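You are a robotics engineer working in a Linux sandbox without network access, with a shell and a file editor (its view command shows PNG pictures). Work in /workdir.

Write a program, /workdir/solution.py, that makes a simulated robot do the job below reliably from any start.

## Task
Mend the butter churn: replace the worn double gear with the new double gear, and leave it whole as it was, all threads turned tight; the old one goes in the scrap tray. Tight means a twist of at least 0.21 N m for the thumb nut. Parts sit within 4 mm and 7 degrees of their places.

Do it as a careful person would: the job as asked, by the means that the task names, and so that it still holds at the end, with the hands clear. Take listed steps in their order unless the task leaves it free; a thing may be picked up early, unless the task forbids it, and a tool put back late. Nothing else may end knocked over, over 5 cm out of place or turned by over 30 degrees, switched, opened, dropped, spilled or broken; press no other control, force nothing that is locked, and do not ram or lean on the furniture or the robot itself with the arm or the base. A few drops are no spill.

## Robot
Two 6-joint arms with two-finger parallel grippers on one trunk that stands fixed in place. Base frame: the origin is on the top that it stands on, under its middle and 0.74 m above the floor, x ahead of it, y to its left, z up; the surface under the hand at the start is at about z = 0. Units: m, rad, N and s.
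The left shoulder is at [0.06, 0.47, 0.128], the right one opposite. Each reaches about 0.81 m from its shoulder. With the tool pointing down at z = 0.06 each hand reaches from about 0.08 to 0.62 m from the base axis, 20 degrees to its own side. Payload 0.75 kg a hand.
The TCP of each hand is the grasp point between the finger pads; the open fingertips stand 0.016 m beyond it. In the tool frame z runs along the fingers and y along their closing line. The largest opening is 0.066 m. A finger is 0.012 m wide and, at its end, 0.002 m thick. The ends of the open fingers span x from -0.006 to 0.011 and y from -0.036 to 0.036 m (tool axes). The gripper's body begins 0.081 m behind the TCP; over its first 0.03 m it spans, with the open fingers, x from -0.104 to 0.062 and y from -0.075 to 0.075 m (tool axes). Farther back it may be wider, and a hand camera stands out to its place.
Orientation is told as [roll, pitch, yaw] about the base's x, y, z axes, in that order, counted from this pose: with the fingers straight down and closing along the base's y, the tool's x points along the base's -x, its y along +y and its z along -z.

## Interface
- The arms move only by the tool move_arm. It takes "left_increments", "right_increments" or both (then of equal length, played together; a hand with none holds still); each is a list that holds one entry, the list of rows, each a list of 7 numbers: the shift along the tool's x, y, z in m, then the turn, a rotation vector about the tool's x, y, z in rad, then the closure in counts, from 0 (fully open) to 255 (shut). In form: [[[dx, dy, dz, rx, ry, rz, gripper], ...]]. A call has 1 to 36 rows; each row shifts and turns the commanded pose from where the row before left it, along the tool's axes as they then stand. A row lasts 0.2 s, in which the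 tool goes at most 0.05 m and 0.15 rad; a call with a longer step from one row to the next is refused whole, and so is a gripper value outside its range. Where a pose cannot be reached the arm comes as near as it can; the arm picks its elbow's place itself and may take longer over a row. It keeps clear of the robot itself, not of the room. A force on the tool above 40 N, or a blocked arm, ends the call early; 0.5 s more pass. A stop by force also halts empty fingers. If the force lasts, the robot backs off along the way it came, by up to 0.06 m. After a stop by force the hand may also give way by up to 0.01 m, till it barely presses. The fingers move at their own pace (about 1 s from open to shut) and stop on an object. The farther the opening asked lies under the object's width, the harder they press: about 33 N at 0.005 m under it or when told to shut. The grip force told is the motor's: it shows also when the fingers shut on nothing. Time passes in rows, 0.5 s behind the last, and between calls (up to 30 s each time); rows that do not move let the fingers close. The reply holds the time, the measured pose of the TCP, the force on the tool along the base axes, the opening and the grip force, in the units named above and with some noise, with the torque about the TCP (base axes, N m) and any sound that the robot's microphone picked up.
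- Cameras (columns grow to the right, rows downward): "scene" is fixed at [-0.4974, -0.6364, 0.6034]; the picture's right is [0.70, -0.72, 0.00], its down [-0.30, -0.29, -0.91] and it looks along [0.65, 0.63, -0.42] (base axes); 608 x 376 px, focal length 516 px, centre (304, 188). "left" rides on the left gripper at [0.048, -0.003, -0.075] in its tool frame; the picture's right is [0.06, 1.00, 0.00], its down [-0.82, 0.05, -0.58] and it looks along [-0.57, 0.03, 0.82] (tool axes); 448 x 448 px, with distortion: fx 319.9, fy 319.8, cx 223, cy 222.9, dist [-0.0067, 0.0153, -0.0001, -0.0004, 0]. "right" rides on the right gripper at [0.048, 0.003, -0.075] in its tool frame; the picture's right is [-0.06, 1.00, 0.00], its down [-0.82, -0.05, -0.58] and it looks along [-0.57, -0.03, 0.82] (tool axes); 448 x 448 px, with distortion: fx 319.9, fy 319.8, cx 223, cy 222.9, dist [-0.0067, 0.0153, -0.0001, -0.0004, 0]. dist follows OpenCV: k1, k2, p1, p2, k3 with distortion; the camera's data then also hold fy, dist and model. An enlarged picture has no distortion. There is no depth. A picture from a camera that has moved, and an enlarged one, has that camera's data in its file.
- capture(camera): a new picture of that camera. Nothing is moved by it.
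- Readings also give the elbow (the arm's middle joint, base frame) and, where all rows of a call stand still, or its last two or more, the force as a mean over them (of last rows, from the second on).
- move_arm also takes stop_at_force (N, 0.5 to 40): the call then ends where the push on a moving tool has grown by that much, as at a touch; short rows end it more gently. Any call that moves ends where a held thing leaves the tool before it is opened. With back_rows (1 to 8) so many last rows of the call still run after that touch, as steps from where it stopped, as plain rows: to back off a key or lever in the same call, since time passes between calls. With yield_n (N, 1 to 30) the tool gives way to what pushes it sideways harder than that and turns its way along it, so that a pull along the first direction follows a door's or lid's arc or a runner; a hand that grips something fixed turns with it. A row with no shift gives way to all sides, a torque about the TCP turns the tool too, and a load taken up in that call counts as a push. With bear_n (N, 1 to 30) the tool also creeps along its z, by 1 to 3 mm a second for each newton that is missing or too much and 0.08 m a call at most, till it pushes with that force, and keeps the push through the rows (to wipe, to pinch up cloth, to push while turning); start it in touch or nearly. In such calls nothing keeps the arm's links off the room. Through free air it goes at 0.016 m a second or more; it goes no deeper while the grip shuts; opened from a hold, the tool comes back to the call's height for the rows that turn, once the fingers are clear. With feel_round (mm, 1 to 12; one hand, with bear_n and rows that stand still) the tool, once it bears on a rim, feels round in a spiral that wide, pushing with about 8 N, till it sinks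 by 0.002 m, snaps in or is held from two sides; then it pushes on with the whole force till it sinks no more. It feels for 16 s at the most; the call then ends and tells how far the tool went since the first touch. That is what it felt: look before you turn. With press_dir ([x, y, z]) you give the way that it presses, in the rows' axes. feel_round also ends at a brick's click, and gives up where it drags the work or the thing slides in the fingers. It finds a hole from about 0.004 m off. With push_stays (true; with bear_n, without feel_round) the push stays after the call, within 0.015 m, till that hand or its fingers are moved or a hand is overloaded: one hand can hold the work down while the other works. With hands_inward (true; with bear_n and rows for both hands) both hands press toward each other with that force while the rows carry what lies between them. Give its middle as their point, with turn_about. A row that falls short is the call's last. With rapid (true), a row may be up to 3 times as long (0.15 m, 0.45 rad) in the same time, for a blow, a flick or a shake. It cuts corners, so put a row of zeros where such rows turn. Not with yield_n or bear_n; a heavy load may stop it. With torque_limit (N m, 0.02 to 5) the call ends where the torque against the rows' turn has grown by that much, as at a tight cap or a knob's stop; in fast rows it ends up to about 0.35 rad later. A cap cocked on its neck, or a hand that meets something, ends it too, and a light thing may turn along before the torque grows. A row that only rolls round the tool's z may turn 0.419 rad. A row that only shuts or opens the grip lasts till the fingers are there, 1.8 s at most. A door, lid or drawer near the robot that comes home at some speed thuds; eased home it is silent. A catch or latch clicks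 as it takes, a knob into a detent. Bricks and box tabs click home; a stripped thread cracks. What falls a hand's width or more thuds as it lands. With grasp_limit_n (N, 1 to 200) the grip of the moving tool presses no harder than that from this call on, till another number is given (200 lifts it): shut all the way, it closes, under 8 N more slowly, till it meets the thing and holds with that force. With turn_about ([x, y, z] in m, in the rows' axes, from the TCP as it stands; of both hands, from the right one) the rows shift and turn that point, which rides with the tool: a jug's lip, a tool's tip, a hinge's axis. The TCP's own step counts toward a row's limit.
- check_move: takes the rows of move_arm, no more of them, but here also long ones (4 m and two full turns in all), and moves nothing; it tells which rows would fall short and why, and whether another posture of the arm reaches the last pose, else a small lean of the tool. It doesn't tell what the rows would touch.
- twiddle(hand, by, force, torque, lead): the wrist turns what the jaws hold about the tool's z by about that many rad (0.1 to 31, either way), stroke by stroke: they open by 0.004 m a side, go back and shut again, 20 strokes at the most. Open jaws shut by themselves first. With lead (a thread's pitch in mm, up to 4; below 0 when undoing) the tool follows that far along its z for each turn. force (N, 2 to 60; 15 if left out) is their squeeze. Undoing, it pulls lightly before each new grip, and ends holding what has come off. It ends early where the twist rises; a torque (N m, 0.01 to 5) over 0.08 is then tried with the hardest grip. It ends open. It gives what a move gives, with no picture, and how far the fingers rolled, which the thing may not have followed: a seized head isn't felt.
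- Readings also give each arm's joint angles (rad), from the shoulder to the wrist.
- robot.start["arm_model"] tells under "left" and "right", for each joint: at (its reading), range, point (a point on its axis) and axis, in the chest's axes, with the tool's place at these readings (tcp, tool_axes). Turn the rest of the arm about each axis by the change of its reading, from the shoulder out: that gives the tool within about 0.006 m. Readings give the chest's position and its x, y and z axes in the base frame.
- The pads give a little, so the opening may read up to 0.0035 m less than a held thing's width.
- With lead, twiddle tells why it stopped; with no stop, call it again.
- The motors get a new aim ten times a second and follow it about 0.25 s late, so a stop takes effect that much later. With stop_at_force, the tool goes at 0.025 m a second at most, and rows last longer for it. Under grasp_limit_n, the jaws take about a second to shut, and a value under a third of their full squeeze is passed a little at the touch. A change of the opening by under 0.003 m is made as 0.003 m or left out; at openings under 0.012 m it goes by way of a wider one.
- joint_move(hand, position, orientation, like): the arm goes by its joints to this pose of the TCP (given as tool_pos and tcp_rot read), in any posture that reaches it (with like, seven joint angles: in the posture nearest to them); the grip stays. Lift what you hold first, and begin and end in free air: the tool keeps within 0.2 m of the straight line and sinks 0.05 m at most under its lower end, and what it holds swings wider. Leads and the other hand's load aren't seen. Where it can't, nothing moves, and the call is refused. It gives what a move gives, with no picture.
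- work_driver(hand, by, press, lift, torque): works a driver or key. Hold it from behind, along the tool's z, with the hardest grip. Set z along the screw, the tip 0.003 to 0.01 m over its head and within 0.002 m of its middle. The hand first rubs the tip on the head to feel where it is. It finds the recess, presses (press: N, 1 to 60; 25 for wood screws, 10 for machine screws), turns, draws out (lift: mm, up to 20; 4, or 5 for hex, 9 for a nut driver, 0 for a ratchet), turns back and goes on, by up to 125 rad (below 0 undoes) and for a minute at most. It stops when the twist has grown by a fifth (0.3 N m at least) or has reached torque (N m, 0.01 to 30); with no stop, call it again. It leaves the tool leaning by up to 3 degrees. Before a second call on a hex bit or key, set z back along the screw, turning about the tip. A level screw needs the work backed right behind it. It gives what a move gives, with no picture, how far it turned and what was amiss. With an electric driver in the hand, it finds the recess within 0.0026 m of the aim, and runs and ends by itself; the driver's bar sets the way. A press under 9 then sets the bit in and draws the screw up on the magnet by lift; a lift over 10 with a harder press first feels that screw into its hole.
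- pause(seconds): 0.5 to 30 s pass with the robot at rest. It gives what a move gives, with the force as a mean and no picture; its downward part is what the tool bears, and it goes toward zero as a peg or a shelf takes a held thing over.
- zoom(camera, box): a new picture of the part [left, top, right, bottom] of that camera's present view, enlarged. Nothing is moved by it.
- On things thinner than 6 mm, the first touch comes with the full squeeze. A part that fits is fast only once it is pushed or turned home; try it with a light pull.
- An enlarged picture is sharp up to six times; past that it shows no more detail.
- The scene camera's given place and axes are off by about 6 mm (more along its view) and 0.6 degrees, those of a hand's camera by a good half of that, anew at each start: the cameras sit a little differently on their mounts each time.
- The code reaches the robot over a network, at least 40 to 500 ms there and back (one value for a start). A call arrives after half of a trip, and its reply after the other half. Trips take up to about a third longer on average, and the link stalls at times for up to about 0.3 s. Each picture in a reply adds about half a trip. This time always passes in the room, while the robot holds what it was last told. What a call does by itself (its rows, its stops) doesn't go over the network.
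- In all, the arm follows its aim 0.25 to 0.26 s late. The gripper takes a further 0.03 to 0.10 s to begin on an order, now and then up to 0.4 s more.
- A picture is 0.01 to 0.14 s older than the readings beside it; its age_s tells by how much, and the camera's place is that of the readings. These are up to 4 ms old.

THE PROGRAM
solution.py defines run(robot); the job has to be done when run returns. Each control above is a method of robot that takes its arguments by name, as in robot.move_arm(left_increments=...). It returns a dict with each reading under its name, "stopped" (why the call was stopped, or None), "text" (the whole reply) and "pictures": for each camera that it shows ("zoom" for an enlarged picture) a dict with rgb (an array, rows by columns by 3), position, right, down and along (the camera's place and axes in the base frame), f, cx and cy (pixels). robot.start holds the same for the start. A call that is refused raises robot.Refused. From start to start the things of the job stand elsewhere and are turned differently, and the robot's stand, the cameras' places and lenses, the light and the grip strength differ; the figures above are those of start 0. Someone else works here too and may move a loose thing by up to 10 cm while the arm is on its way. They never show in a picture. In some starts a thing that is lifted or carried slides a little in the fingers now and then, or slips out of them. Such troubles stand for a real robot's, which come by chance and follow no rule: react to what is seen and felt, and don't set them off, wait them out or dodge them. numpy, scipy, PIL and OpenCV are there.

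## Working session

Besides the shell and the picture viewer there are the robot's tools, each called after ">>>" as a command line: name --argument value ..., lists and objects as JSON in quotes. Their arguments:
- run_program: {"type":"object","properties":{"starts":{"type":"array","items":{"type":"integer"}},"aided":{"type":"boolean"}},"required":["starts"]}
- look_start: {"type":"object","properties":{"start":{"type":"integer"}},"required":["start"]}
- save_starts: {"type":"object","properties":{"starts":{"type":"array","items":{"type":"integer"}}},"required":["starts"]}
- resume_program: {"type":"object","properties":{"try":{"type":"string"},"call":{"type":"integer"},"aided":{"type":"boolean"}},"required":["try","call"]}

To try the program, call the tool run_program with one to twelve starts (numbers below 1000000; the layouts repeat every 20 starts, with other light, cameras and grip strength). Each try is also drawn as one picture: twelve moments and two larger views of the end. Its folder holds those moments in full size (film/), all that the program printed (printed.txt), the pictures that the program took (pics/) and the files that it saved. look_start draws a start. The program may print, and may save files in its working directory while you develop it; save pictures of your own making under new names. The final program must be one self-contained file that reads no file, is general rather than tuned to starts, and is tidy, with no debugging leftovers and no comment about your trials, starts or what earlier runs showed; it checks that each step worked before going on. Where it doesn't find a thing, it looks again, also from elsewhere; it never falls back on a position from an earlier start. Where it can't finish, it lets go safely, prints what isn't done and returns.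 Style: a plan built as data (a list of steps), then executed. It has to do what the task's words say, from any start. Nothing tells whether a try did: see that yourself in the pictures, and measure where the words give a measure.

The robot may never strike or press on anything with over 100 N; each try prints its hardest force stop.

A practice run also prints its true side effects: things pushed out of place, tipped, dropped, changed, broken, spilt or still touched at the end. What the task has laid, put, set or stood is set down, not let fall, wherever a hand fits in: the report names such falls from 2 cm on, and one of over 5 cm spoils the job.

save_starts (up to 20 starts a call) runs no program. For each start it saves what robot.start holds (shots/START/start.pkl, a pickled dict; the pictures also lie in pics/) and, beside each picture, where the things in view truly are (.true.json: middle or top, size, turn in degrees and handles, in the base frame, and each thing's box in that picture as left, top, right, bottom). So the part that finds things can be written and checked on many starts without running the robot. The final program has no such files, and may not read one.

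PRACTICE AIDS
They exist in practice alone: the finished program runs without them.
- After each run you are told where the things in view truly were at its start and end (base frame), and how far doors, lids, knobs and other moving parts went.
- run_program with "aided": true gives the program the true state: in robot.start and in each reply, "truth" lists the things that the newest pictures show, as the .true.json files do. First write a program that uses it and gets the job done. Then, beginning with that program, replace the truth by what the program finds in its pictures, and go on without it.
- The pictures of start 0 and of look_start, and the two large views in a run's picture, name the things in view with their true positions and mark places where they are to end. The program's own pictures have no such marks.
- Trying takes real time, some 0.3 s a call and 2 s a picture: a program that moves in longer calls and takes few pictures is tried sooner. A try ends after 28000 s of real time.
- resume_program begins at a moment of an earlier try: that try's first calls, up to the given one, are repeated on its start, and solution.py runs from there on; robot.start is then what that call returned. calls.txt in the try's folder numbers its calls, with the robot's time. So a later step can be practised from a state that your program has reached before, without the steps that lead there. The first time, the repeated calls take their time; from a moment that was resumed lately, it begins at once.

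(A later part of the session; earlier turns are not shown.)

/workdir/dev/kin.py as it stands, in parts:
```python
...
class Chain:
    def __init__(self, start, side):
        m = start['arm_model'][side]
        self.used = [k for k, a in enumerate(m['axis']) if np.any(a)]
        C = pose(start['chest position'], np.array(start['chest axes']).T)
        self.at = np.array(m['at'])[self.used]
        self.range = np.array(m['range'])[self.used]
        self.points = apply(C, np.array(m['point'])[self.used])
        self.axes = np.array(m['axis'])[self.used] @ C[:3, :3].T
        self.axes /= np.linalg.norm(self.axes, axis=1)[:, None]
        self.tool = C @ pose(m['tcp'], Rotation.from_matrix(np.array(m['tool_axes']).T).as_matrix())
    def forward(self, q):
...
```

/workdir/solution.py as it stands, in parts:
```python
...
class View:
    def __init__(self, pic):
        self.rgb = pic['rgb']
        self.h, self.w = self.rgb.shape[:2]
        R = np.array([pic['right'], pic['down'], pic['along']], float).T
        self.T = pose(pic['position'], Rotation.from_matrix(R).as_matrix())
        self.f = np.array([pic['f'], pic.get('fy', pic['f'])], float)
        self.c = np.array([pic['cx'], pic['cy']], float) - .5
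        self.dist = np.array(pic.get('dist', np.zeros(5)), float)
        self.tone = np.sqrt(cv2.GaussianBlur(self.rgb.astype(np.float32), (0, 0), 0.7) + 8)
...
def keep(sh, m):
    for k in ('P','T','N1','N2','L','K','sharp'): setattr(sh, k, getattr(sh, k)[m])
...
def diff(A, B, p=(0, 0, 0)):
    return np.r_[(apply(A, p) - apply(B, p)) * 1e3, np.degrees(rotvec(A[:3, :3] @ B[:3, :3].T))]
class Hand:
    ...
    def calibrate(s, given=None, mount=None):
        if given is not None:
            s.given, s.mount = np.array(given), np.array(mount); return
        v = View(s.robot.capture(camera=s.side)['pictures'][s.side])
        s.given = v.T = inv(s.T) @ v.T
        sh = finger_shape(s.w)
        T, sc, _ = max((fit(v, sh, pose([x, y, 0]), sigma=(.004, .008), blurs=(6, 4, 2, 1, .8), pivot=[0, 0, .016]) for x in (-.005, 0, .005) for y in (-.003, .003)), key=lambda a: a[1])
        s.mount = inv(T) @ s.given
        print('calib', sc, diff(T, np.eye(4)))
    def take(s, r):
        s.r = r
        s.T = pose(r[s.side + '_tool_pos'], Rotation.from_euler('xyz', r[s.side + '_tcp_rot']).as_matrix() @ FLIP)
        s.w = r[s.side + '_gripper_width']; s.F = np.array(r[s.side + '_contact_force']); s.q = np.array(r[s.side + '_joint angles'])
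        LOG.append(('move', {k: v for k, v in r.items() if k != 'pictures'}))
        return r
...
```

```bash
mkdir -p /workdir/src; cd /workdir/src; cat > a_geometry.py <<'EOF'
from dataclasses import dataclass

import cv2
import numpy as np
from scipy import ndimage
from scipy.spatial import ConvexHull
from scipy.spatial.transform import Rotation

MM = 1e-3
DEG = np.pi / 180
UP = np.array([0., 0., 1.])
FINGERS_DOWN = np.diag([-1., 1., -1.])


class Failed(Exception):
    """A step did not work and cannot be put right where it went wrong."""


# ---------------------------------------------------------------- poses (4 x 4 matrices)

def pose(p=(0, 0, 0), R=None):
    T = np.eye(4)
    T[:3, 3] = p
    if R is not None:
        T[:3, :3] = R
    return T


def spin(v):
    return cv2.Rodrigues(np.array(v, float))[0]


def rotvec(R):
    return Rotation.from_matrix(R).as_rotvec()


def yawed(angle):
    return pose(R=spin(angle * UP))


def raised(T, height):
    return pose(height * UP) @ T


def inv(T):
    return pose(-T[:3, :3].T @ T[:3, 3], T[:3, :3].T)


def apply(T, P):
    return np.asarray(P) @ T[:3, :3].T + T[:3, 3]


def yaw_of(T):
    return np.arctan2(T[1, 0] - T[0, 1], T[0, 0] + T[1, 1])


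def tilt_of(T):
    return np.arccos(np.clip(T[2, 2], -1, 1))


def levelled(T, z=0.):
    return pose([T[0, 3], T[1, 3], z]) @ yawed(yaw_of(T))


def wrapped(angle, period=2 * np.pi):
    return (angle + period / 2) % period - period / 2


def gap(A, B, point=(0, 0, 0)):
    """The shift of a point and the turn that lead from pose B to pose A."""
    return np.r_[apply(A, point) - apply(B, point), rotvec(A[:3, :3] @ B[:3, :3].T)]


def nudged(T, d, pivot):
    return pose(pivot + d[:3], spin(d[3:])) @ pose(-pivot) @ T


def length(v):
    return np.linalg.norm(v, axis=-1)


def unit(v):
    return v / (length(v)[..., None] + 1e-12)


# ---------------------------------------------------------------- shapes (given in mm)

class Solid:
    """A convex body. One that is not drawn only hides what lies behind it."""

    def __init__(self, corners, drawn=True):
        self.corners = np.asarray(corners, float) * MM
        hull = ConvexHull(self.corners)
        self.planes = np.unique(hull.equations.round(7), axis=0)
        self.middle = (self.corners.max(0) + self.corners.min(0)) / 2
        self.radius = length(self.corners - self.middle).max()
        normals = hull.equations[:, :3]
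        self.edges = [(*self.corners[np.delete(hull.simplices[i], k)], normals[i], normals[j])
                      for i, near in enumerate(hull.neighbors) for k, j in enumerate(near)
                      if drawn and j > i and normals[i] @ normals[j] < 0.9999]

    def holds(self, P):
        return (P @ self.planes[:, :3].T + self.planes[:, 3]).max(1) < 0

    def blocks(self, eye, rays):
        """Which of the sight lines from eye to eye + rays run through the solid."""
        rate = rays @ self.planes[:, :3].T
        rate[np.abs(rate) < 1e-12] = 1e-12
        t = -(self.planes[:, :3] @ eye + self.planes[:, 3]) / rate
        return np.where(rate > 0, t, 1).min(1, initial=1) > np.where(rate < 0, t, 0).max(1, initial=0)


def turned(rings, x=0, y=0, sides=32, drawn=True):
    a = np.arange(sides) * 2 * np.pi / sides
    return Solid(np.vstack([np.c_[x + r * np.cos(a), y + r * np.sin(a), np.full(sides, z)] for r, z in rings]), drawn)


def disc(r, z0, z1, x=0, y=0, **how):
    return turned([(r, z0), (r, z1)], x, y, **how)


def prism(outline, z0, z1, drawn=True):
    return Solid([(x, y, z) for x, y in outline for z in (z0, z1)], drawn)


def block(x0, x1, y0, y1, z0, z1, drawn=True):
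    return prism([(x0, y0), (x1, y0), (x1, y1), (x0, y1)], z0, z1, drawn)


def toothed(count, flank, z0, z1, phase=0.):
    """A gear wheel; flank lists (radius, half width) of a tooth from its root to its tip."""
    tooth = np.array([(r, side * half) for r, half in [(flank[0][0] - 1, flank[0][1]), *flank] for side in (-1, 1)])
    teeth = [prism(tooth @ spin((phase + 2 * np.pi * k / count) * UP)[:2, :2].T, z0, z1) for k in range(count)]
    return [disc(flank[0][0], z0, z1), *teeth]


class Shape:
    """A union of solids, with sample points along the edges that a camera may see of it.

    Rims (radius, z, x, y) are circles on faces that look up, such as the mouths of holes.
    """

    def __init__(self, solids, rims=(), keep=None, outline_only=False):
        self.solids = solids
        self.middles = np.array([s.middle for s in solids])
        self.radii = np.array([s.radius for s in solids])
        self.corners = np.vstack([s.corners for s in solids])
        self.middle = (self.corners.max(0) + self.corners.min(0)) / 2
        self.top = self.corners[:, 2].max()
        rows = np.vstack([self._exposed_edges(), *(self._rim(*rim) for rim in rims)])
        if keep:
            rows = rows[keep(rows[:, :3] / MM)]
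        self.points, self.tangents, self.normals, self.other_normals = np.split(rows[:, :12], 4, axis=1)
        self.lengths = rows[:, 12]
        self.sharp = ((self.normals * self.other_normals).sum(1) < 0.8) & (not outline_only)

    def _exposed_edges(self):
        rows = []
        for k, solid in enumerate(self.solids):
            for a, b, n1, n2 in solid.edges:
                n = max(1, round(length(b - a) / (0.5 * MM)))
                points = a + (b - a) * ((np.arange(n) + .5) / n)[:, None]
                rows.append(np.c_[points, np.tile(np.r_[unit(b - a), n1, n2, length(b - a) / n, k], (n, 1))])
        rows = np.vstack(rows)

        def in_another(P):
            inside = np.zeros(len(P), bool)
            for k, solid in enumerate(self.solids):
                near = (length(P - solid.middle) < solid.radius) & (rows[:, 13] != k)
                inside[near] |= solid.holds(P[near])
            return inside

        P, e = rows[:, :3], 0.1 * MM
        covered, flush = True, False
        for n, m in ((rows[:, 6:9], rows[:, 9:12]), (rows[:, 9:12], rows[:, 6:9])):
            inward = unit(n * (n * m).sum(1)[:, None] - m)
            covered &= in_another(P + e * (inward + n))
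            flush |= in_another(P - e * (inward + n)) & ~in_another(P - e * (inward - n))
        return rows[~(covered | flush), :13]

    @staticmethod
    def _rim(r, z, x=0, y=0):
        a = np.linspace(0, 2 * np.pi, int(12 * r) + 6, endpoint=False)
        c, s, o = np.cos(a), np.sin(a), np.zeros(len(a))
        return np.c_[(x + r * c) * MM, (y + r * s) * MM, o + z * MM, -s, c, o, o, o, o + 1, o, o, o, o + r * MM * a[1]]

    def hides(self, eye, P):
        rays = P - eye
        far = length(rays)
        offsets = self.middles - eye
        along = np.clip(unit(rays) @ offsets.T, 0, far[:, None])
        near = (offsets ** 2).sum(1) - 2 * along * (unit(rays) @ offsets.T) + along ** 2 < self.radii ** 2
        hidden = np.zeros(len(P), bool)
        for k in np.flatnonzero(near.any(0)):
            test = near[:, k] & ~hidden
            hidden[test] = self.solids[k].blocks(eye, rays[test])
        return hidden


EOF
cat > c_vision.py <<'EOF'
# ---------------------------------------------------------------- pictures

class View:
    """A picture with its camera, whose pose T has x to the right, y down and z along the view."""

    def __init__(self, picture):
        self.rgb = picture['rgb']
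        self.size = np.array(self.rgb.shape[1::-1])
        axes = np.array([picture['right'], picture['down'], picture['along']], float).T
        self.T = pose(picture['position'], Rotation.from_matrix(axes).as_matrix())
        self.focal = np.array([picture['f'], picture.get('fy', picture['f'])], float)
        self.centre = np.array([picture['cx'], picture['cy']], float) - .5
        self.lens = np.array(picture.get('dist', np.zeros(5)), float)
        self.tone = np.sqrt(cv2.GaussianBlur(self.rgb.astype(np.float32), (0, 0), 0.7) + 8)

    @property
    def eye(self):
        return self.T[:3, 3]

    def project(self, P):
        """Pixels of world points; those behind the camera land far outside the picture."""
        local = apply(inv(self.T), np.atleast_2d(P))
        xy = local[:, :2] / np.maximum(local[:, 2:], 1e-3)
        xy[local[:, 2] < 0.02] = 9
        r2 = np.minimum((xy ** 2).sum(1, keepdims=True), 1.5)
        k1, k2, p1, p2, k3 = self.lens
        bent = xy * (1 + r2 * (k1 + r2 * (k2 + r2 * k3)) + 2 * xy @ [[p2], [p1]]) + r2 * [p2, p1]
        return bent * self.focal + self.centre

    def shows(self, pixels, margin=0):
        return ((pixels >= margin) & (pixels <= self.size - 1 - margin)).all(1)

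    def at_height(self, pixels, z):
        """Where the sight lines through these pixels come down to height z."""
        K = np.array([[self.focal[0], 0, self.centre[0]], [0, self.focal[1], self.centre[1]], [0, 0, 1]])
        xy = cv2.undistortPoints(np.asarray(pixels, float).reshape(-1, 1, 2), K, self.lens).reshape(-1, 2)
        rays = np.c_[xy, np.ones(len(xy))] @ self.T[:3, :3].T
        return self.eye + rays * ((z - self.eye[2]) / np.minimum(rays[:, 2], -1e-3))[:, None]

    def edges(self, items, others=(), spacing=3.):
        """Points and tangents of the edges that show of items, which are pairs of shape and pose."""
        points, tangents, lifted = [], [], []
        for shape, T in items:
            sight = apply(inv(T), self.eye) - shape.points
            front = (sight * shape.normals).sum(1) > 0
            i = np.flatnonzero((front != ((sight * shape.other_normals).sum(1) > 0)) | (shape.sharp & front))
            P, D = apply(T, shape.points[i]), shape.tangents[i] @ T[:3, :3].T
            pixels = self.project(P)
            span = length(self.project(P + D * shape.lengths[i, None]) - pixels) * self.shows(pixels, 4)
            pick = np.diff(np.floor(np.r_[0, np.cumsum(span)] / spacing)) > 0
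            i = i[pick]
            outward = unit(shape.normals[i] + shape.other_normals[i])
            points.append(P[pick])
            tangents.append(D[pick])
            lifted.append(apply(T, shape.points[i] + 0.3 * MM * unit(sight[i]) + 0.1 * MM * outward))
        points, tangents, lifted = np.vstack(points), np.vstack(tangents), np.vstack(lifted)
        clear = np.ones(len(points), bool)
        for shape, T in [*items, *others]:
            clear[clear] = ~shape.hides(apply(inv(T), self.eye), apply(inv(T), lifted[clear]))
        return points[clear], tangents[clear]

    def steps_across(self, pixels, normals, reach):
        """Where the picture changes most along short lines across the edges, and how sharply."""
        offsets = np.arange(-reach - 1, reach + 1.01, .5)
        tones = 0
        for k in (-1, 0, 1):
            line = (pixels + k * normals[:, ::-1] * [1, -1])[:, None] + offsets[:, None] * normals[:, None]
            tones = tones + cv2.remap(self.tone, line.astype(np.float32), None, cv2.INTER_CUBIC,
                                      borderMode=cv2.BORDER_REPLICATE)
        slope = contrast((tones[:, 2:] - tones[:, :-2]) / 3)
        before, here, after = slope[:, :-2], slope[:, 1:-1], slope[:, 2:]
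        peak = np.where((here > before) & (here >= after) & (here > .12), here, 0)
        place = offsets[2:-2] + np.clip(.25 * (before - after) / np.minimum(before - 2 * here + after, -1e-9), -.5, .5)
        best = np.argsort(-peak, axis=1)[:, :6]
        return np.take_along_axis(place, best, 1), np.take_along_axis(sureness(peak), best, 1)


def contrast(change):
    grey = change.mean(-1, keepdims=True)
    return np.sqrt(grey[..., 0] ** 2 + 4 * ((change - grey) ** 2).mean(-1))


def sureness(slope):
    return slope ** 2 / (slope ** 2 + .35 ** 2)


@dataclass
class Match:
    """A fitted pose, the share and number of edge points that agree, and the weight of the evidence."""
    T: np.ndarray
    score: float = 0.
    count: int = 0
    weight: np.ndarray = None


def match(view, items, guess, others=(), slack=(5 * MM, 2 * DEG), blurs=(4, 2, 1, .7), pivot=None, start=None):
    """Fits a rigid group (shapes with their poses within it) to the edges in a picture.

    slack says how far the pose may lie from the guess: a shift and a turn, or all six figures.
    """
    T = guess if start is None else start
    pivot = items[0][0].middle if pivot is None else pivot
    prior = np.diag(np.repeat(np.asarray(slack, float), 6 // len(slack)) ** -2.)
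    for blur in blurs:
        centre = apply(T, pivot)
        P, D = view.edges([(shape, T @ place) for shape, place in items], others, 3. if blur < 3 else 5.)
        if len(P) < 12:
            return Match(T)
        pixels = view.project(P)
        normals = unit(view.project(P + 1e-4 * D) - pixels)[:, ::-1] * [-1, 1]
        shift = np.stack([((view.project(P + 1e-5 * e) - pixels) * normals).sum(1) * 1e5 for e in np.eye(3)], 1)
        J = np.c_[shift, np.cross(P - centre, shift)]
        place, strength = view.steps_across(pixels, normals, int(3 * blur + 2))
        gone, d = gap(T, guess, pivot), np.zeros(6)
        for _ in range(10):
            miss = place - (J @ d)[:, None]
            w = strength * np.exp(-.5 * (miss / blur) ** 2)
            w /= (w.sum(1, keepdims=True) + .15) * 4 * blur ** 2
            weight = (J.T * w.sum(1)) @ J
            d += np.linalg.solve(weight + prior, J.T @ (w * miss).sum(1) - prior @ (gone + d))
        T = nudged(T, d, centre)
    agree = ((strength > .15) & (np.abs(miss) < 1)).any(1)
    return Match(T, agree.mean(), int(agree.sum()), weight)


EOF
cat > d_arms.py <<'EOF'
# ---------------------------------------------------------------- arms

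FRICTION = np.array([2, 6, 6, 3, 3, 2.5]) * 1e-3   # how far each joint trails its command, rad
MAX_OPENING = 66 * MM


class Chain:
    """The kinematics of one arm, from the model that the robot gives."""

    def __init__(self, start, side):
        model = start['arm_model'][side]
        chest = pose(start['chest position'], np.array(start['chest axes']).T)
        self.joints = [k for k, axis in enumerate(model['axis']) if np.any(axis)]
        self.rest = np.array(model['at'])[self.joints]
        self.low, self.high = np.array(model['range'])[self.joints].T
        self.points = apply(chest, np.array(model['point'])[self.joints])
        self.axes = unit(np.array(model['axis'])[self.joints] @ chest[:3, :3].T)
        self.tool = chest @ pose(model['tcp'], Rotation.from_matrix(np.array(model['tool_axes']).T).as_matrix())

    def links(self, q):
        """The pose of the tool, and a point and the axis of each joint."""
        T, points, axes = np.eye(4), [], []
        for point, axis, angle in zip(self.points, self.axes, q - self.rest):
            points.append(apply(T, point))
            axes.append(T[:3, :3] @ axis)
            R = spin(axis * angle)
            T = T @ pose(point - R @ point, R)
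        return T @ self.tool, np.array(points), np.array(axes)

    def forward(self, q):
        return self.links(q)[0]

    def solve(self, goal, q):
        """The joint angles near q that reach goal, or None."""
        q = np.array(q, float)
        for _ in range(30):
            T, points, axes = self.links(q)
            miss = gap(goal, T)
            if np.abs(miss).max() < 2e-5:
                return q
            J = np.c_[np.cross(axes, T[:3, 3] - points), axes].T
            step = np.linalg.solve(J.T @ J + 1e-5 * np.eye(6), J.T @ miss)
            q += step * min(1, .5 / np.abs(step).max())
        return None


class Hand:
    """One arm with its gripper and camera.

    q are the joint angles as the motors tell them, aim is where they are commanded to. bias holds what
    the pictures show to be wrong with the readings: six joint offsets, then a shift and turn of the hand.
    """

    def __init__(self, robot, side):
        self.robot, self.side = robot, side
        self.chain = Chain(robot.start, side)
        self.shoulder = self.chain.points[1]
        self.bias = np.zeros(12)
        self.q = self.chain.rest
        self.note(robot.start)
        self.aim = self.q.copy()
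        self.sag = np.zeros(6)
        self.closure = 0
        self.stated_mount = inv(self.chain.forward(self.q)) @ View(robot.start['pictures'][side]).T
        self.mount = self.stated_mount

    # -- where it is

    def note(self, reply):
        self.reply = reply
        R = Rotation.from_euler('xyz', self.reading('tcp_rot')).as_matrix() @ FINGERS_DOWN
        told = self.reading('joint angles')[self.chain.joints]
        q = self.chain.solve(pose(self.reading('tool_pos'), R), told)
        self.q = told if q is None else q
        self.opening = float(self.reading('gripper_width'))

    def reading(self, name):
        return np.array(self.reply[f'{self.side}_{name}'])

    @property
    def T(self):
        return self.chain.forward(self.q + self.bias[:6])

    def palm(self, q):
        """The pose of fingers and camera, which ride together, at the joint readings q."""
        return self.chain.forward(q + self.bias[:6]) @ pose(self.bias[6:9], spin(self.bias[9:]))

    def fingers(self, q, opening):
        return [(shape, self.palm(q) @ pose([0, side * opening / 2, 0])) for side, shape in FINGERS.items()]

    def look(self, box=None):
        """A new picture, or an enlarged part of it, that knows the state of the hand it was taken with."""
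        if box is None:
            view = View(self.robot.capture(camera=self.side)['pictures'][self.side])
        else:
            view = View(self.robot.zoom(camera=self.side, box=box)['pictures']['zoom'])
        q = self.chain.solve(view.T @ inv(self.stated_mount), self.q)
        self.q = self.q if q is None else q
        view.hand, view.q, view.opening = self, self.q, self.opening
        return self.place(view)

    def place(self, view):
        view.T = self.palm(view.q) @ self.mount
        view.fingers = self.fingers(view.q, view.opening)
        return view

    # -- where it can go

    def posture(self, goal, margin=0.02):
        """The joint readings that put the tool at goal, elbow up, or None where it is out of reach."""
        chain = self.chain
        there, here = goal[:2, 3] - self.shoulder[:2], chain.tool[:2, 3] - self.shoulder[:2]
        swing = wrapped(np.arctan2(there[1], there[0]) - np.arctan2(here[1], here[0]))
        q = chain.rest.copy()
        q[0] += swing * np.sign(chain.axes[0, 2])
        q[5] += rotvec(goal[:3, :3] @ chain.forward(q)[:3, :3].T)[2] * np.sign(chain.axes[5, 2])
        q = chain.solve(goal, q)
        if q is None:
            return None
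        q = wrapped(q - self.bias[:6])
        return q if np.all((q > chain.low + margin) & (q < chain.high - margin)) else None

    def line(self, goal, q=None):
        """Postures along the straight line from q, or from the present posture, to goal."""
        q = (self.q if q is None else q) + self.bias[:6]
        T = self.chain.forward(q)
        d = gap(goal, T)
        n = 1 + int(max(length(d[:3]) / 0.02, length(d[3:]) / 0.3))
        path = []
        for k in range(1, n + 1):
            q = self.chain.solve(nudged(T, d * k / n, T[:3, 3]), q)
            if q is None:
                raise Failed(f'the {self.side} hand does not reach')
            path.append(q - self.bias[:6])
        return path

    # -- moving

    def send(self, rows, **how):
        """Plays rows and tells whether all of them ran."""
        for k in range(0, len(rows), 36):
            self.note(self.robot.move_arm(**{f'{self.side}_increments': [rows[k:k + 36]]}, **how))
            if self.reply['stopped'] or 'out of reach' in self.reply['text']:
                self.aim = self.q + self.sag
                return False
        return True

    def follow(self, path, step=0.035, touching=False, **how):
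        """Goes through postures, leading each joint by its friction. Tells whether the move ran to its end."""
        rows, q = [], self.q
        lead = self.aim - self.q - self.sag
        command = self.chain.forward(self.aim)
        for goal in path:
            d = gap(self.chain.forward(goal), self.chain.forward(q))
            n = 1 + int(max(length(d[:3]) / step, length(d[3:]) / .125, np.abs(goal - q)[[0, 5]].max() / .2))
            for between in np.linspace(q, goal, n + 1)[1:]:
                lead = np.clip(lead + 6 * (goal - q) / n, -FRICTION, FRICTION)
                following = self.chain.forward(between + self.sag + lead)
                rows += self.rows(inv(command) @ following)
                command = following
            q = goal
        self.aim = q + self.sag + lead
        done = self.send(rows, **how)
        if done and not touching:
            self.sag = np.clip(self.sag, self.aim - self.q - FRICTION, self.aim - self.q + FRICTION)
        return done

    def rows(self, move):
        turn = rotvec(move[:3, :3])
        n = 1 + int(max(length(move[:3, 3]) / .049, length(turn) / .148))
        return [[*map(float, move[:3, 3] @ spin(turn * k / n) / n), *map(float, turn / n), self.closure]
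                for k in range(n)]

    def go(self, goal, **how):
        return self.follow(self.line(goal), **how)

    def settle(self, goal, tolerance=0.6 * MM, tries=3, **how):
        """Goes straight to goal, then corrects until the tool is within tolerance of it sideways."""
        for _ in range(tries):
            if not self.go(goal, **how):
                return False
            miss = gap(self.T, goal)
            if length(miss[:2]) < tolerance and abs(miss[2]) < 2.5 * tolerance and length(miss[3:]) < DEG:
                break
        return True

    def set_opening(self, opening):
        self.closure = int(np.clip(round(255 * (1 - opening / MAX_OPENING)), 0, 255))

    def grip(self, opening, **how):
        self.set_opening(opening)
        self.send([[0, 0, 0, 0, 0, 0, self.closure]], **how)

    def roll(self, angle, rise=0., rate=.41):
        """Rows that turn the tool about its own axis, clockwise from above where the angle is positive."""
        n = 1 + int(abs(angle) / rate)
        self.aim[5] += angle * np.sign(self.chain.axes[5] @ self.chain.tool[:3, 2])
        if rise:
            self.aim = self.chain.solve(self.chain.forward(self.aim) @ pose(-rise * UP), self.aim)
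        return [[0, 0, -rise / n, 0, 0, angle / n, self.closure]] * n


class Calibration:
    """Works out the bias of both hands from sightings of things that stand level on the table."""

    SPREAD = np.tile(np.r_[np.array([1.5, 1.5, 1.5, 3, 3, 1.5]) * DEG, [.7 * MM] * 3, [.25 * DEG] * 3], 2)
    NOISE = np.diag(np.r_[[.4 * MM] * 3, [.2 * DEG] * 3] ** 2)

    def __init__(self, hands):
        self.hands = hands
        self.groups = {}

    def add(self, key, view, found, pivot):
        """Sightings under one key are of a thing that has not moved between them."""
        spread = np.linalg.inv(found.weight + np.diag([1.] * 6)) + self.NOISE
        self.groups.setdefault(key, []).append(dict(
            hand=view.hand, q=view.q, seen=inv(view.hand.palm(view.q)) @ found.T, pivot=pivot,
            weight=np.linalg.inv(spread), trust=1.))
        for _ in range(2):
            self.refine()

    def refine(self):
        bias = np.concatenate([hand.bias for hand in self.hands])
        H, g, terms = np.diag(self.SPREAD ** -2), bias / self.SPREAD ** 2, []
        for group in self.groups.values():
            level = levelled(group[-1]['hand'].palm(group[-1]['q']) @ group[-1]['seen'])
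            rows = [self.linearised(sighting, level) for sighting in group]
            N = sum(s['trust'] * A.T @ s['weight'] @ A for s, (A, _) in zip(group, rows))
            n = sum(s['trust'] * A.T @ s['weight'] @ miss for s, (A, miss) in zip(group, rows))
            own = np.linalg.inv(N[24:, 24:] + np.eye(3))
            H += N[:24, :24] - N[:24, 24:] @ own @ N[24:, :24]
            g += n[:24] - N[:24, 24:] @ own @ n[24:]
            terms.append((group, rows, own, N[24:, :24], n[24:]))
        change = -np.linalg.solve(H, g)
        for group, rows, own, coupling, n in terms:
            full = np.r_[change, -own @ (n + coupling @ change)]
            for sighting, (A, miss) in zip(group, rows):
                left = miss + A @ full
                sighting['trust'] = 1 / (1 + left @ sighting['weight'] @ left / 12)
        for hand, part in zip(self.hands, np.split(change, 2)):
            hand.bias = hand.bias + part

    def linearised(self, sighting, level):
        """How far a sighting is off the level pose, and how that changes with the biases and with that pose."""
        hand = sighting['hand']
        tool, points, axes = hand.chain.links(sighting['q'] + hand.bias[:6])
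        T = hand.palm(sighting['q']) @ sighting['seen']
        centre, frame = apply(T, sighting['pivot']), tool[:3, :3].T
        A = np.zeros((6, 27))
        first = 12 * self.hands.index(hand)
        A[:, first:first + 12] = np.vstack([np.c_[np.cross(axes, centre - points), axes], np.c_[frame, 0 * frame],
                                            np.c_[np.cross(frame, centre - tool[:3, 3]), frame]]).T
        A[[0, 1, 5], [24, 25, 26]] = -1
        return A, gap(T, level, sighting['pivot'])


EOF
cat > b_things.py <<'EOF'
# ---------------------------------------------------------------- the things of the job

def finger(side):
    """One finger in the tool's frame, with the gripper shut."""
    levels = [(16, -2.45, 7.65, -.1, 1.5), (-7.5, -10.6, 12.35, 2.36, 11.7), (-44.5, -24.9, 18.4, 6.4, 30.5)]
    rings = [[(x, side * y, z) for x in (x0, x1) for y in (y0, y1)] for z, x0, x1, y0, y1 in levels]
    solids = [Solid(rings[0] + rings[1]), Solid(rings[1] + rings[2]),
              block(-30, 24, side * 6.6, side * 45, -66, -41, drawn=False)]
    return Shape(solids, keep=lambda P: (np.abs(P[:, 2] + 7.5) > .01) & (P[:, 2] > -38), outline_only=True)


FINGERS = {side: finger(side) for side in (-1, 1)}
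FINGER_TIP = 16 * MM      # beyond the tool's centre point
FINGER_MIDDLE = 2.5 * MM  # beside the axis that the tool rolls about

POST, PIN = 72, -32.5     # the posts stand on the churn's x axis, the double gear's pin on its y axis

FRAME = Shape([
    block(-96, 96, -67, 67, 0, 22), disc(50, 22, 134, drawn=False),
    disc(56, 134.5, 142), block(-POST, POST, -12.85, 12.85, 134.5, 142),
    *(solid for x in (-POST, POST) for solid in (
        disc(7.2, 22, 134.5, x), disc(12.7, 134.5, 142, x), disc(4, 142, 191, x, drawn=False))),
    disc(13.5, 142, 154, drawn=False), disc(3, 154, 162, drawn=False), disc(2.5, 142, 162, y=PIN, drawn=False)])

BRIDGE = Shape([
    disc(17.9, 28.3, 36), block(-POST, POST, -12.85, 12.85, 28.3, 36),
    *(solid for x in (-POST, POST) for solid in (disc(12.7, 28.3, 36, x), disc(10.15, 0, 28.3, x)))])

NUT = Shape([disc(10, 0, 5), disc(14.72, 5, 15)], rims=[(5.3, 15)])
COLLAR = Shape([disc(14.9, 0, 9.3)])
CAP = Shape([turned([(10.7, 0), (10.7, 13.4), (9.08, 15.2)])])
CRANK = Shape([
    block(-11.38, 11.38, -11.38, 11.38, 0, 16), block(-6, 6, -20, 47.8, 5.5, 10),
    turned([(10.6, .3), (12.55, 2.3), (12.55, 14.1), (10.6, 16.3)], y=-28),
    turned([(6, 10), (9.1, 15), (9.1, 37), (6, 42.3)], y=40)])
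CRANK_GEAR = Shape([disc(23, 0, 10), disc(8, 10, 33), disc(6, 33, 49), disc(4, 49, 57)])
DOUBLE_GEAR = Shape([*toothed(20, [(17.5, 1.6), (20, 1.3), (21.5, .7)], 0, 10), disc(7, 10, 12),
                     *toothed(10, [(7.5, 1.4), (10, 1.3), (11.6, .6)], 12, 22)])


EOF
cat > ../dev/dev.py <<'EOF'


# ================================================================ DEV
import pickle, time, os
from PIL import Image
np.set_printoptions(precision=2, suppress=True, linewidth=170)
LOG = []
def dump(): pickle.dump(LOG, open('log.pkl', 'wb'))
def notes(r): return [l for l in r['text'].split('\n') if not l.startswith(('left_', 'right_', 'chest', 'clock', 'truth')) and 'joints allow' not in l]
def truth(r, name): return [x for x in r['truth'] if x['name'] == name]
def mmdeg(d): return np.r_[d[:3] * 1e3, np.degrees(d[3:])]
def draw(view, items, others=(), scale=1):
    im = cv2.resize(view.rgb, None, fx=scale, fy=scale, interpolation=cv2.INTER_CUBIC)
    for k, it in enumerate(items):
        P, _ = view.edges([it], [x for j, x in enumerate(items) if j != k] + list(others), 3.0)
        for u, v in (view.project(P) + .5) * scale - .5:
            cv2.circle(im, (int(round(u * 16)), int(round(v * 16))), 8, [(0, 255, 0), (0, 255, 255), (255, 0, 255), (0, 0, 255), (255, 255, 0)][k % 5], -1, cv2.LINE_AA, 4)
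    return im
def show(h, tag):
    r = h.reply
    print(tag, h.side[0], 't', r['clock'], 'p', h.T[:3, 3] * 1e3, 'F', h.reading('contact_force'), 'M', h.reading('moment'), 'w %.1f' % (h.opening * 1e3), 'gf', h.reading('grip_force'), 'lead', (h.chain.forward(h.aim - h.sag) - h.chain.forward(h.q))[:3, 3] * 1e3, r['stopped'] or '', notes(r) or '')
EOF
cat > ../dev/e8.py <<'EOF'
def run(robot):
    import sys
    out = open('out.txt', 'w'); sys.stdout = out
    try: run2(robot)
    finally:
        dump(); out.close(); sys.stdout = sys.__stdout__
def run2(robot):
    hands = [Hand(robot, s) for s in ('left', 'right')]; h = hands[1]; cal = Calibration(hands)
    v = h.look(); P = h.palm(h.q); items = [(s, inv(P) @ T) for s, T in v.fingers]
    m = max((match(v, items, P, slack=(4 * MM, .45 * DEG), blurs=(6, 4, 2, 1, .7), pivot=[0, 0, .016], start=P @ pose([x, y, 0])) for x in (-.005, 0, .005) for y in (-.003, .003)), key=lambda m: m.score)
    h.mount = inv(m.T) @ v.T; print('fingers', m.score, mmdeg(gap(inv(P) @ m.T, np.eye(4))))
    t = truth(robot.start, 'churn frame')[0]; c = np.array([*t['centre'][:2], 0])
    S = dict(C=pose(c) @ yawed(t['yaw'] * DEG))
    parts = dict(cap=(CAP, (0, 0, 203), 4, 21.5, 12), crank=(CRANK, (0, 0, 187), 3, 22.8, 28), collar=(COLLAR, (0, 0, 178), 2.5, 30, 38), nut0=(NUT, (-72, 0, 178), 6.5, 29.5, 18), nut1=(NUT, (72, 0, 178), 6.5, 29.5, 18),
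                 bridge=(BRIDGE, (0, 0, 142), 26, 36, 56), cgear=(CRANK_GEAR, (0, 0, 154), 18, 16, 20), worn=(DOUBLE_GEAR, (0, PIN, 142), 14, 23, 28))
    seated = {k: pose(np.array(p[1]) * MM) for k, p in parts.items()}
    piv = np.array([0, 0, .16])
    def rec(v, tag, **kw):
        LOG.append(dict(tag=tag, rgb=v.rgb, T=v.T, focal=v.focal, centre=v.centre, lens=v.lens, fingers=[T for _, T in v.fingers], tool=h.T, C=S['C'], seated=dict(seated), **kw))
    def see(tag, blurs=(4, 2, 1, .7), slack=(4 * MM, 2 * DEG), extra=()):
        v = h.look()
        rigid = [(FRAME, np.eye(4))] + [(parts[k][0], seated[k]) for k in seated if k in ('bridge',)]
        occ = [(parts[k][0], S['C'] @ T) for k, T in seated.items() if k != 'bridge'] + v.fingers + list(extra)
        m = match(v, rigid, S['C'], occ, slack, blurs, piv); ch = gap(m.T, S['C'], piv)
        rel = inv(v.T) @ m.T
        if m.score > .5: cal.add('churn', v, m, piv)
        h.place(v); S['C'] = v.T @ rel; rec(v, tag)
        print('  see', tag, 'sc %.2f n %d' % (m.score, m.count), 'change', mmdeg(ch), 'level', mmdeg(gap(S['C'], levelled(S['C']), piv))[2:5])
        return v
    az = np.arctan2(c[1] + .47, c[0] - .06)
    def viewpose(point, d_az, pitch, dist):
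        R = spin((az + d_az * DEG) * UP) @ spin([0, -pitch * DEG, 0]) @ FINGERS_DOWN
        ray = unit(R @ h.mount[:3, :3] @ np.array([0, -.25, 1]))
        return pose(point - dist * ray - R @ h.mount[:3, 3], R)
    def zoom(tag, point, size, **kw):
        v = h.look(); u = v.project(point)[0]; r = min(220, max(38, size / 2 * 320 / length(point - v.eye)))
        u = np.clip(u, r, 448 - r)
        rec(v, tag, **kw); rec(h.look([int(u[0] - r), int(u[1] - r), int(u[0] - r) + int(2 * r), int(u[1] - r) + int(2 * r)]), tag + 'z', **kw)
    for k, a in enumerate([(0, 0, .24), (70, 0, .21), (-70, 10, .22), (0, 25, .24)]):
        h.follow([h.posture(viewpose(c + [0, 0, .16], *a))]); see('v%d' % k, (12, 8, 6, 4, 2, 1, .7), (20 * MM, 5 * DEG))
    print('bias', np.degrees(h.bias[:6]), mmdeg(h.bias[6:]))
    def travel(G):
        T = h.T; top = .31
        a = h.line(raised(T, max(0, top - T[2, 3]))); q = h.posture(raised(G, max(0, top - G[2, 3])))
        h.follow(a + [q] + h.line(G, q))
    def grasp(k, yaw): return pose([0, 0, parts[k][2] * MM + FINGER_TIP], spin(yaw * UP) @ FINGERS_DOWN) @ pose([-FINGER_MIDDLE * (.4 if 'nut' in k else 1), 0, 0])
    spots = dict(cap=(.16, -.33), crank=(.24, -.33), collar=(.2, -.27), nut0=(.02, -.31), nut1=(.07, -.31), bridge=(0.03, -.23), cgear=(.12, -.28), worn=(.02, -.15))
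    for k, yaw in (('cap', 180), ('crank', 90), ('collar', 180), ('nut0', 180), ('nut1', 180), ('bridge', 180), ('cgear', 180), ('worn', 90)):
        shape, seat, tip, width, lift = parts[k]; g = grasp(k, yaw * DEG)
        print('==', k)
        h.set_opening((width + 14) * MM)
        travel(raised(S['C'] @ seated[k] @ g, shape.top - tip * MM + .03)); see(k + ' above')
        zoom(k + ' seated', apply(S['C'] @ seated[k], shape.middle), .06)
        h.settle(raised(S['C'] @ seated[k] @ g, .012), step=.012); see(k + ' near')
        h.settle(S['C'] @ seated[k] @ g, step=.006); see(k + ' at'); print('   miss', mmdeg(gap(h.T, S['C'] @ seated[k] @ g)))
        if 'nut' in k:
            op = h.closure
            for n in range(7):
                h.send(h.roll(2.9 - h.q[5]))
                d = gap(S['C'] @ seated[k] @ g, h.T)[:3]; h.settle(pose(d) @ h.T, tries=1)
                h.grip(0)
                if n == 0:
                    for j in range(8): h.send(h.roll(-.015)); show(h, '   break')
                h.send(h.roll(-5.7, .0011)); show(h, '   stroke')
                seated[k] = pose([seat[0] * MM, 0, min(.185, seated[k][2, 3] + .00113)])
                if n < 6: h.closure = op; h.grip((width + 14) * MM)
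        else: h.grip(0)
        show(h, 'gripped')
        hold = inv(h.T) @ S['C'] @ seated.pop(k)
        h.go(raised(h.T, lift * MM), step=.006, stop_at_force=15); show(h, 'lifted')
        see(k + ' lifted', extra=[(shape, h.T @ hold)])
        zoom(k + ' held', apply(h.T @ hold, shape.middle), .06, held=h.T @ hold)
        zoom(k + ' seat', apply(S['C'], np.array(seat) * MM + [0, 0, .01]), .05, held=h.T @ hold)
        x, y = spots[k]; a2 = np.arctan2(y + .47, x - .06) * .5 + np.pi / 4 + (np.pi / 2 if k == 'bridge' else 0)
        G = pose([x, y, 0], spin(a2 * UP) @ FINGERS_DOWN); G[2, 3] = -(G[:3, :3] @ hold[:3, 3])[2]
        travel(raised(G, .02)); show(h, 'over spot')
        h.go(raised(G, .008), step=.006); show(h, 'low')
        h.go(raised(G, -.008), step=.002, stop_at_force=4, touching=True); show(h, 'down'); print('   bottom z', (h.T @ hold)[2, 3] * 1e3)
        put = h.T @ hold
        h.grip((width + 14) * MM); h.go(raised(h.T, .02 + shape.top), step=.015)
        zoom(k + ' table', apply(put, shape.middle), .06, put=put)
        print([(x['name'], x['centre'], x['yaw'], x['tilt']) for x in h.reply['truth'] if x['centre'][2] < .05], put[:3, 3] * 1e3, 'calls', robot._n)
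        dump()
    h.grip(.066)
    travel(viewpose(c + [0, 0, .16], 0, 0, .2))
    for k, a in enumerate([(0, 0, .17), (80, 10, .17), (-80, 10, .17), (0, 35, .2)]):
        h.follow([h.posture(viewpose(c + [0, 0, .16], *a))]); see('bare%d' % k); zoom('bare', apply(S['C'], [0, -.015, .15]), .07); zoom('barepost', apply(S['C'], [.072, 0, .17]), .06)
    print('bias', np.degrees(h.bias[:6]), mmdeg(h.bias[6:]))
EOF
cd /workdir; cat src/a_geometry.py src/b_things.py src/c_vision.py src/d_arms.py dev/dev.py dev/e8.py > solution.py; time python3 -c "
import solution as s,pickle,numpy as np
class R: start=pickle.load(open('shots/2/start.pkl','rb'))
h=s.Hand(R,'right'); print(h.q,h.mount)
for x,y in [(.16,-.33),(.24,-.33),(.02,-.31),(.03,-.23),(.02,-.15)]: print(h.posture(s.pose([x,y,.02],s.spin([0,0,1.5])@s.FINGERS_DOWN)))
print([len(x.points) for x in (s.FRAME,s.BRIDGE,s.DOUBLE_GEAR,s.FINGERS[1])])
"
```

```text
[ 0.65 -0.05  1.27 -0.    1.94  0.65] [[-0.06 -0.82 -0.57  0.05]
 [ 1.   -0.05 -0.03  0.  ]
 [ 0.   -0.58  0.82 -0.07]
 [ 0.    0.    0.    1.  ]]
[ 0.95 -0.33  2.68 -0.    0.79 -0.55]
[ 0.66 -0.14  2.5  -0.    0.78 -0.84]
[ 1.81 -0.36  2.7   0.    0.8   0.31]
[ 1.69 -0.1   2.46  0.    0.78  0.19]
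[1.69 0.13 2.16 0.   0.85 0.19]
[20328, 6436, 5512, 520]
real	0m1.281s
user	0m1.146s
sys	0m0.219s
```

```bash
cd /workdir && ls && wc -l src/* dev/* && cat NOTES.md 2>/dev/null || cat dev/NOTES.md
```

```text
NOTES.md
dev
pics
runs
shots
solution.py
src
start0
  199 src/a_geometry.py
   40 src/b_things.py
  125 src/c_vision.py
  256 src/d_arms.py
   21 dev/dev.py
   16 dev/e1.py
   21 dev/e2.py
   20 dev/e3.py
   26 dev/e4.py
   21 dev/e5.py
   26 dev/e6.py
   30 dev/e7.py
   88 dev/e8.py
  145 dev/fit1.pkl
   29 dev/kin.py
   55 dev/lib0.py
   99 dev/lib1.py
    2 dev/mk.sh
   15 dev/mont.py
   53 dev/shapefit.py
    1 dev/st17.py
   28 dev/t1.py
   33 dev/t2.py
   28 dev/t3.py
   19 dev/t4.py
   17 dev/t5.py
   35 dev/t6.py
   33 dev/t7.py
  206 dev/vis.py
 1687 total
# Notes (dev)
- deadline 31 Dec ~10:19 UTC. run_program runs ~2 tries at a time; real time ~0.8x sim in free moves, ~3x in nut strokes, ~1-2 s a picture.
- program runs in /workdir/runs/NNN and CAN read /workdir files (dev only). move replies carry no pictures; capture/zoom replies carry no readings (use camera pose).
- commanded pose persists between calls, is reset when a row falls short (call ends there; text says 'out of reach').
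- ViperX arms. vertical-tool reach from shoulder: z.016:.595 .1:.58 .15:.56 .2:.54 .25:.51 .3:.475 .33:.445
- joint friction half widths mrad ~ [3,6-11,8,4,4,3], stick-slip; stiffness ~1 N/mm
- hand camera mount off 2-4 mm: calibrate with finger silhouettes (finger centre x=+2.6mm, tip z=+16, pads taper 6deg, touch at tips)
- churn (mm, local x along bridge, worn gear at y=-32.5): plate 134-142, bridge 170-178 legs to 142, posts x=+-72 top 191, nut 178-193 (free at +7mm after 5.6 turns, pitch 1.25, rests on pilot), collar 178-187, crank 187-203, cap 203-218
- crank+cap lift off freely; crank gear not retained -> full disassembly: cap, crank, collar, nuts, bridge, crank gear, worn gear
```

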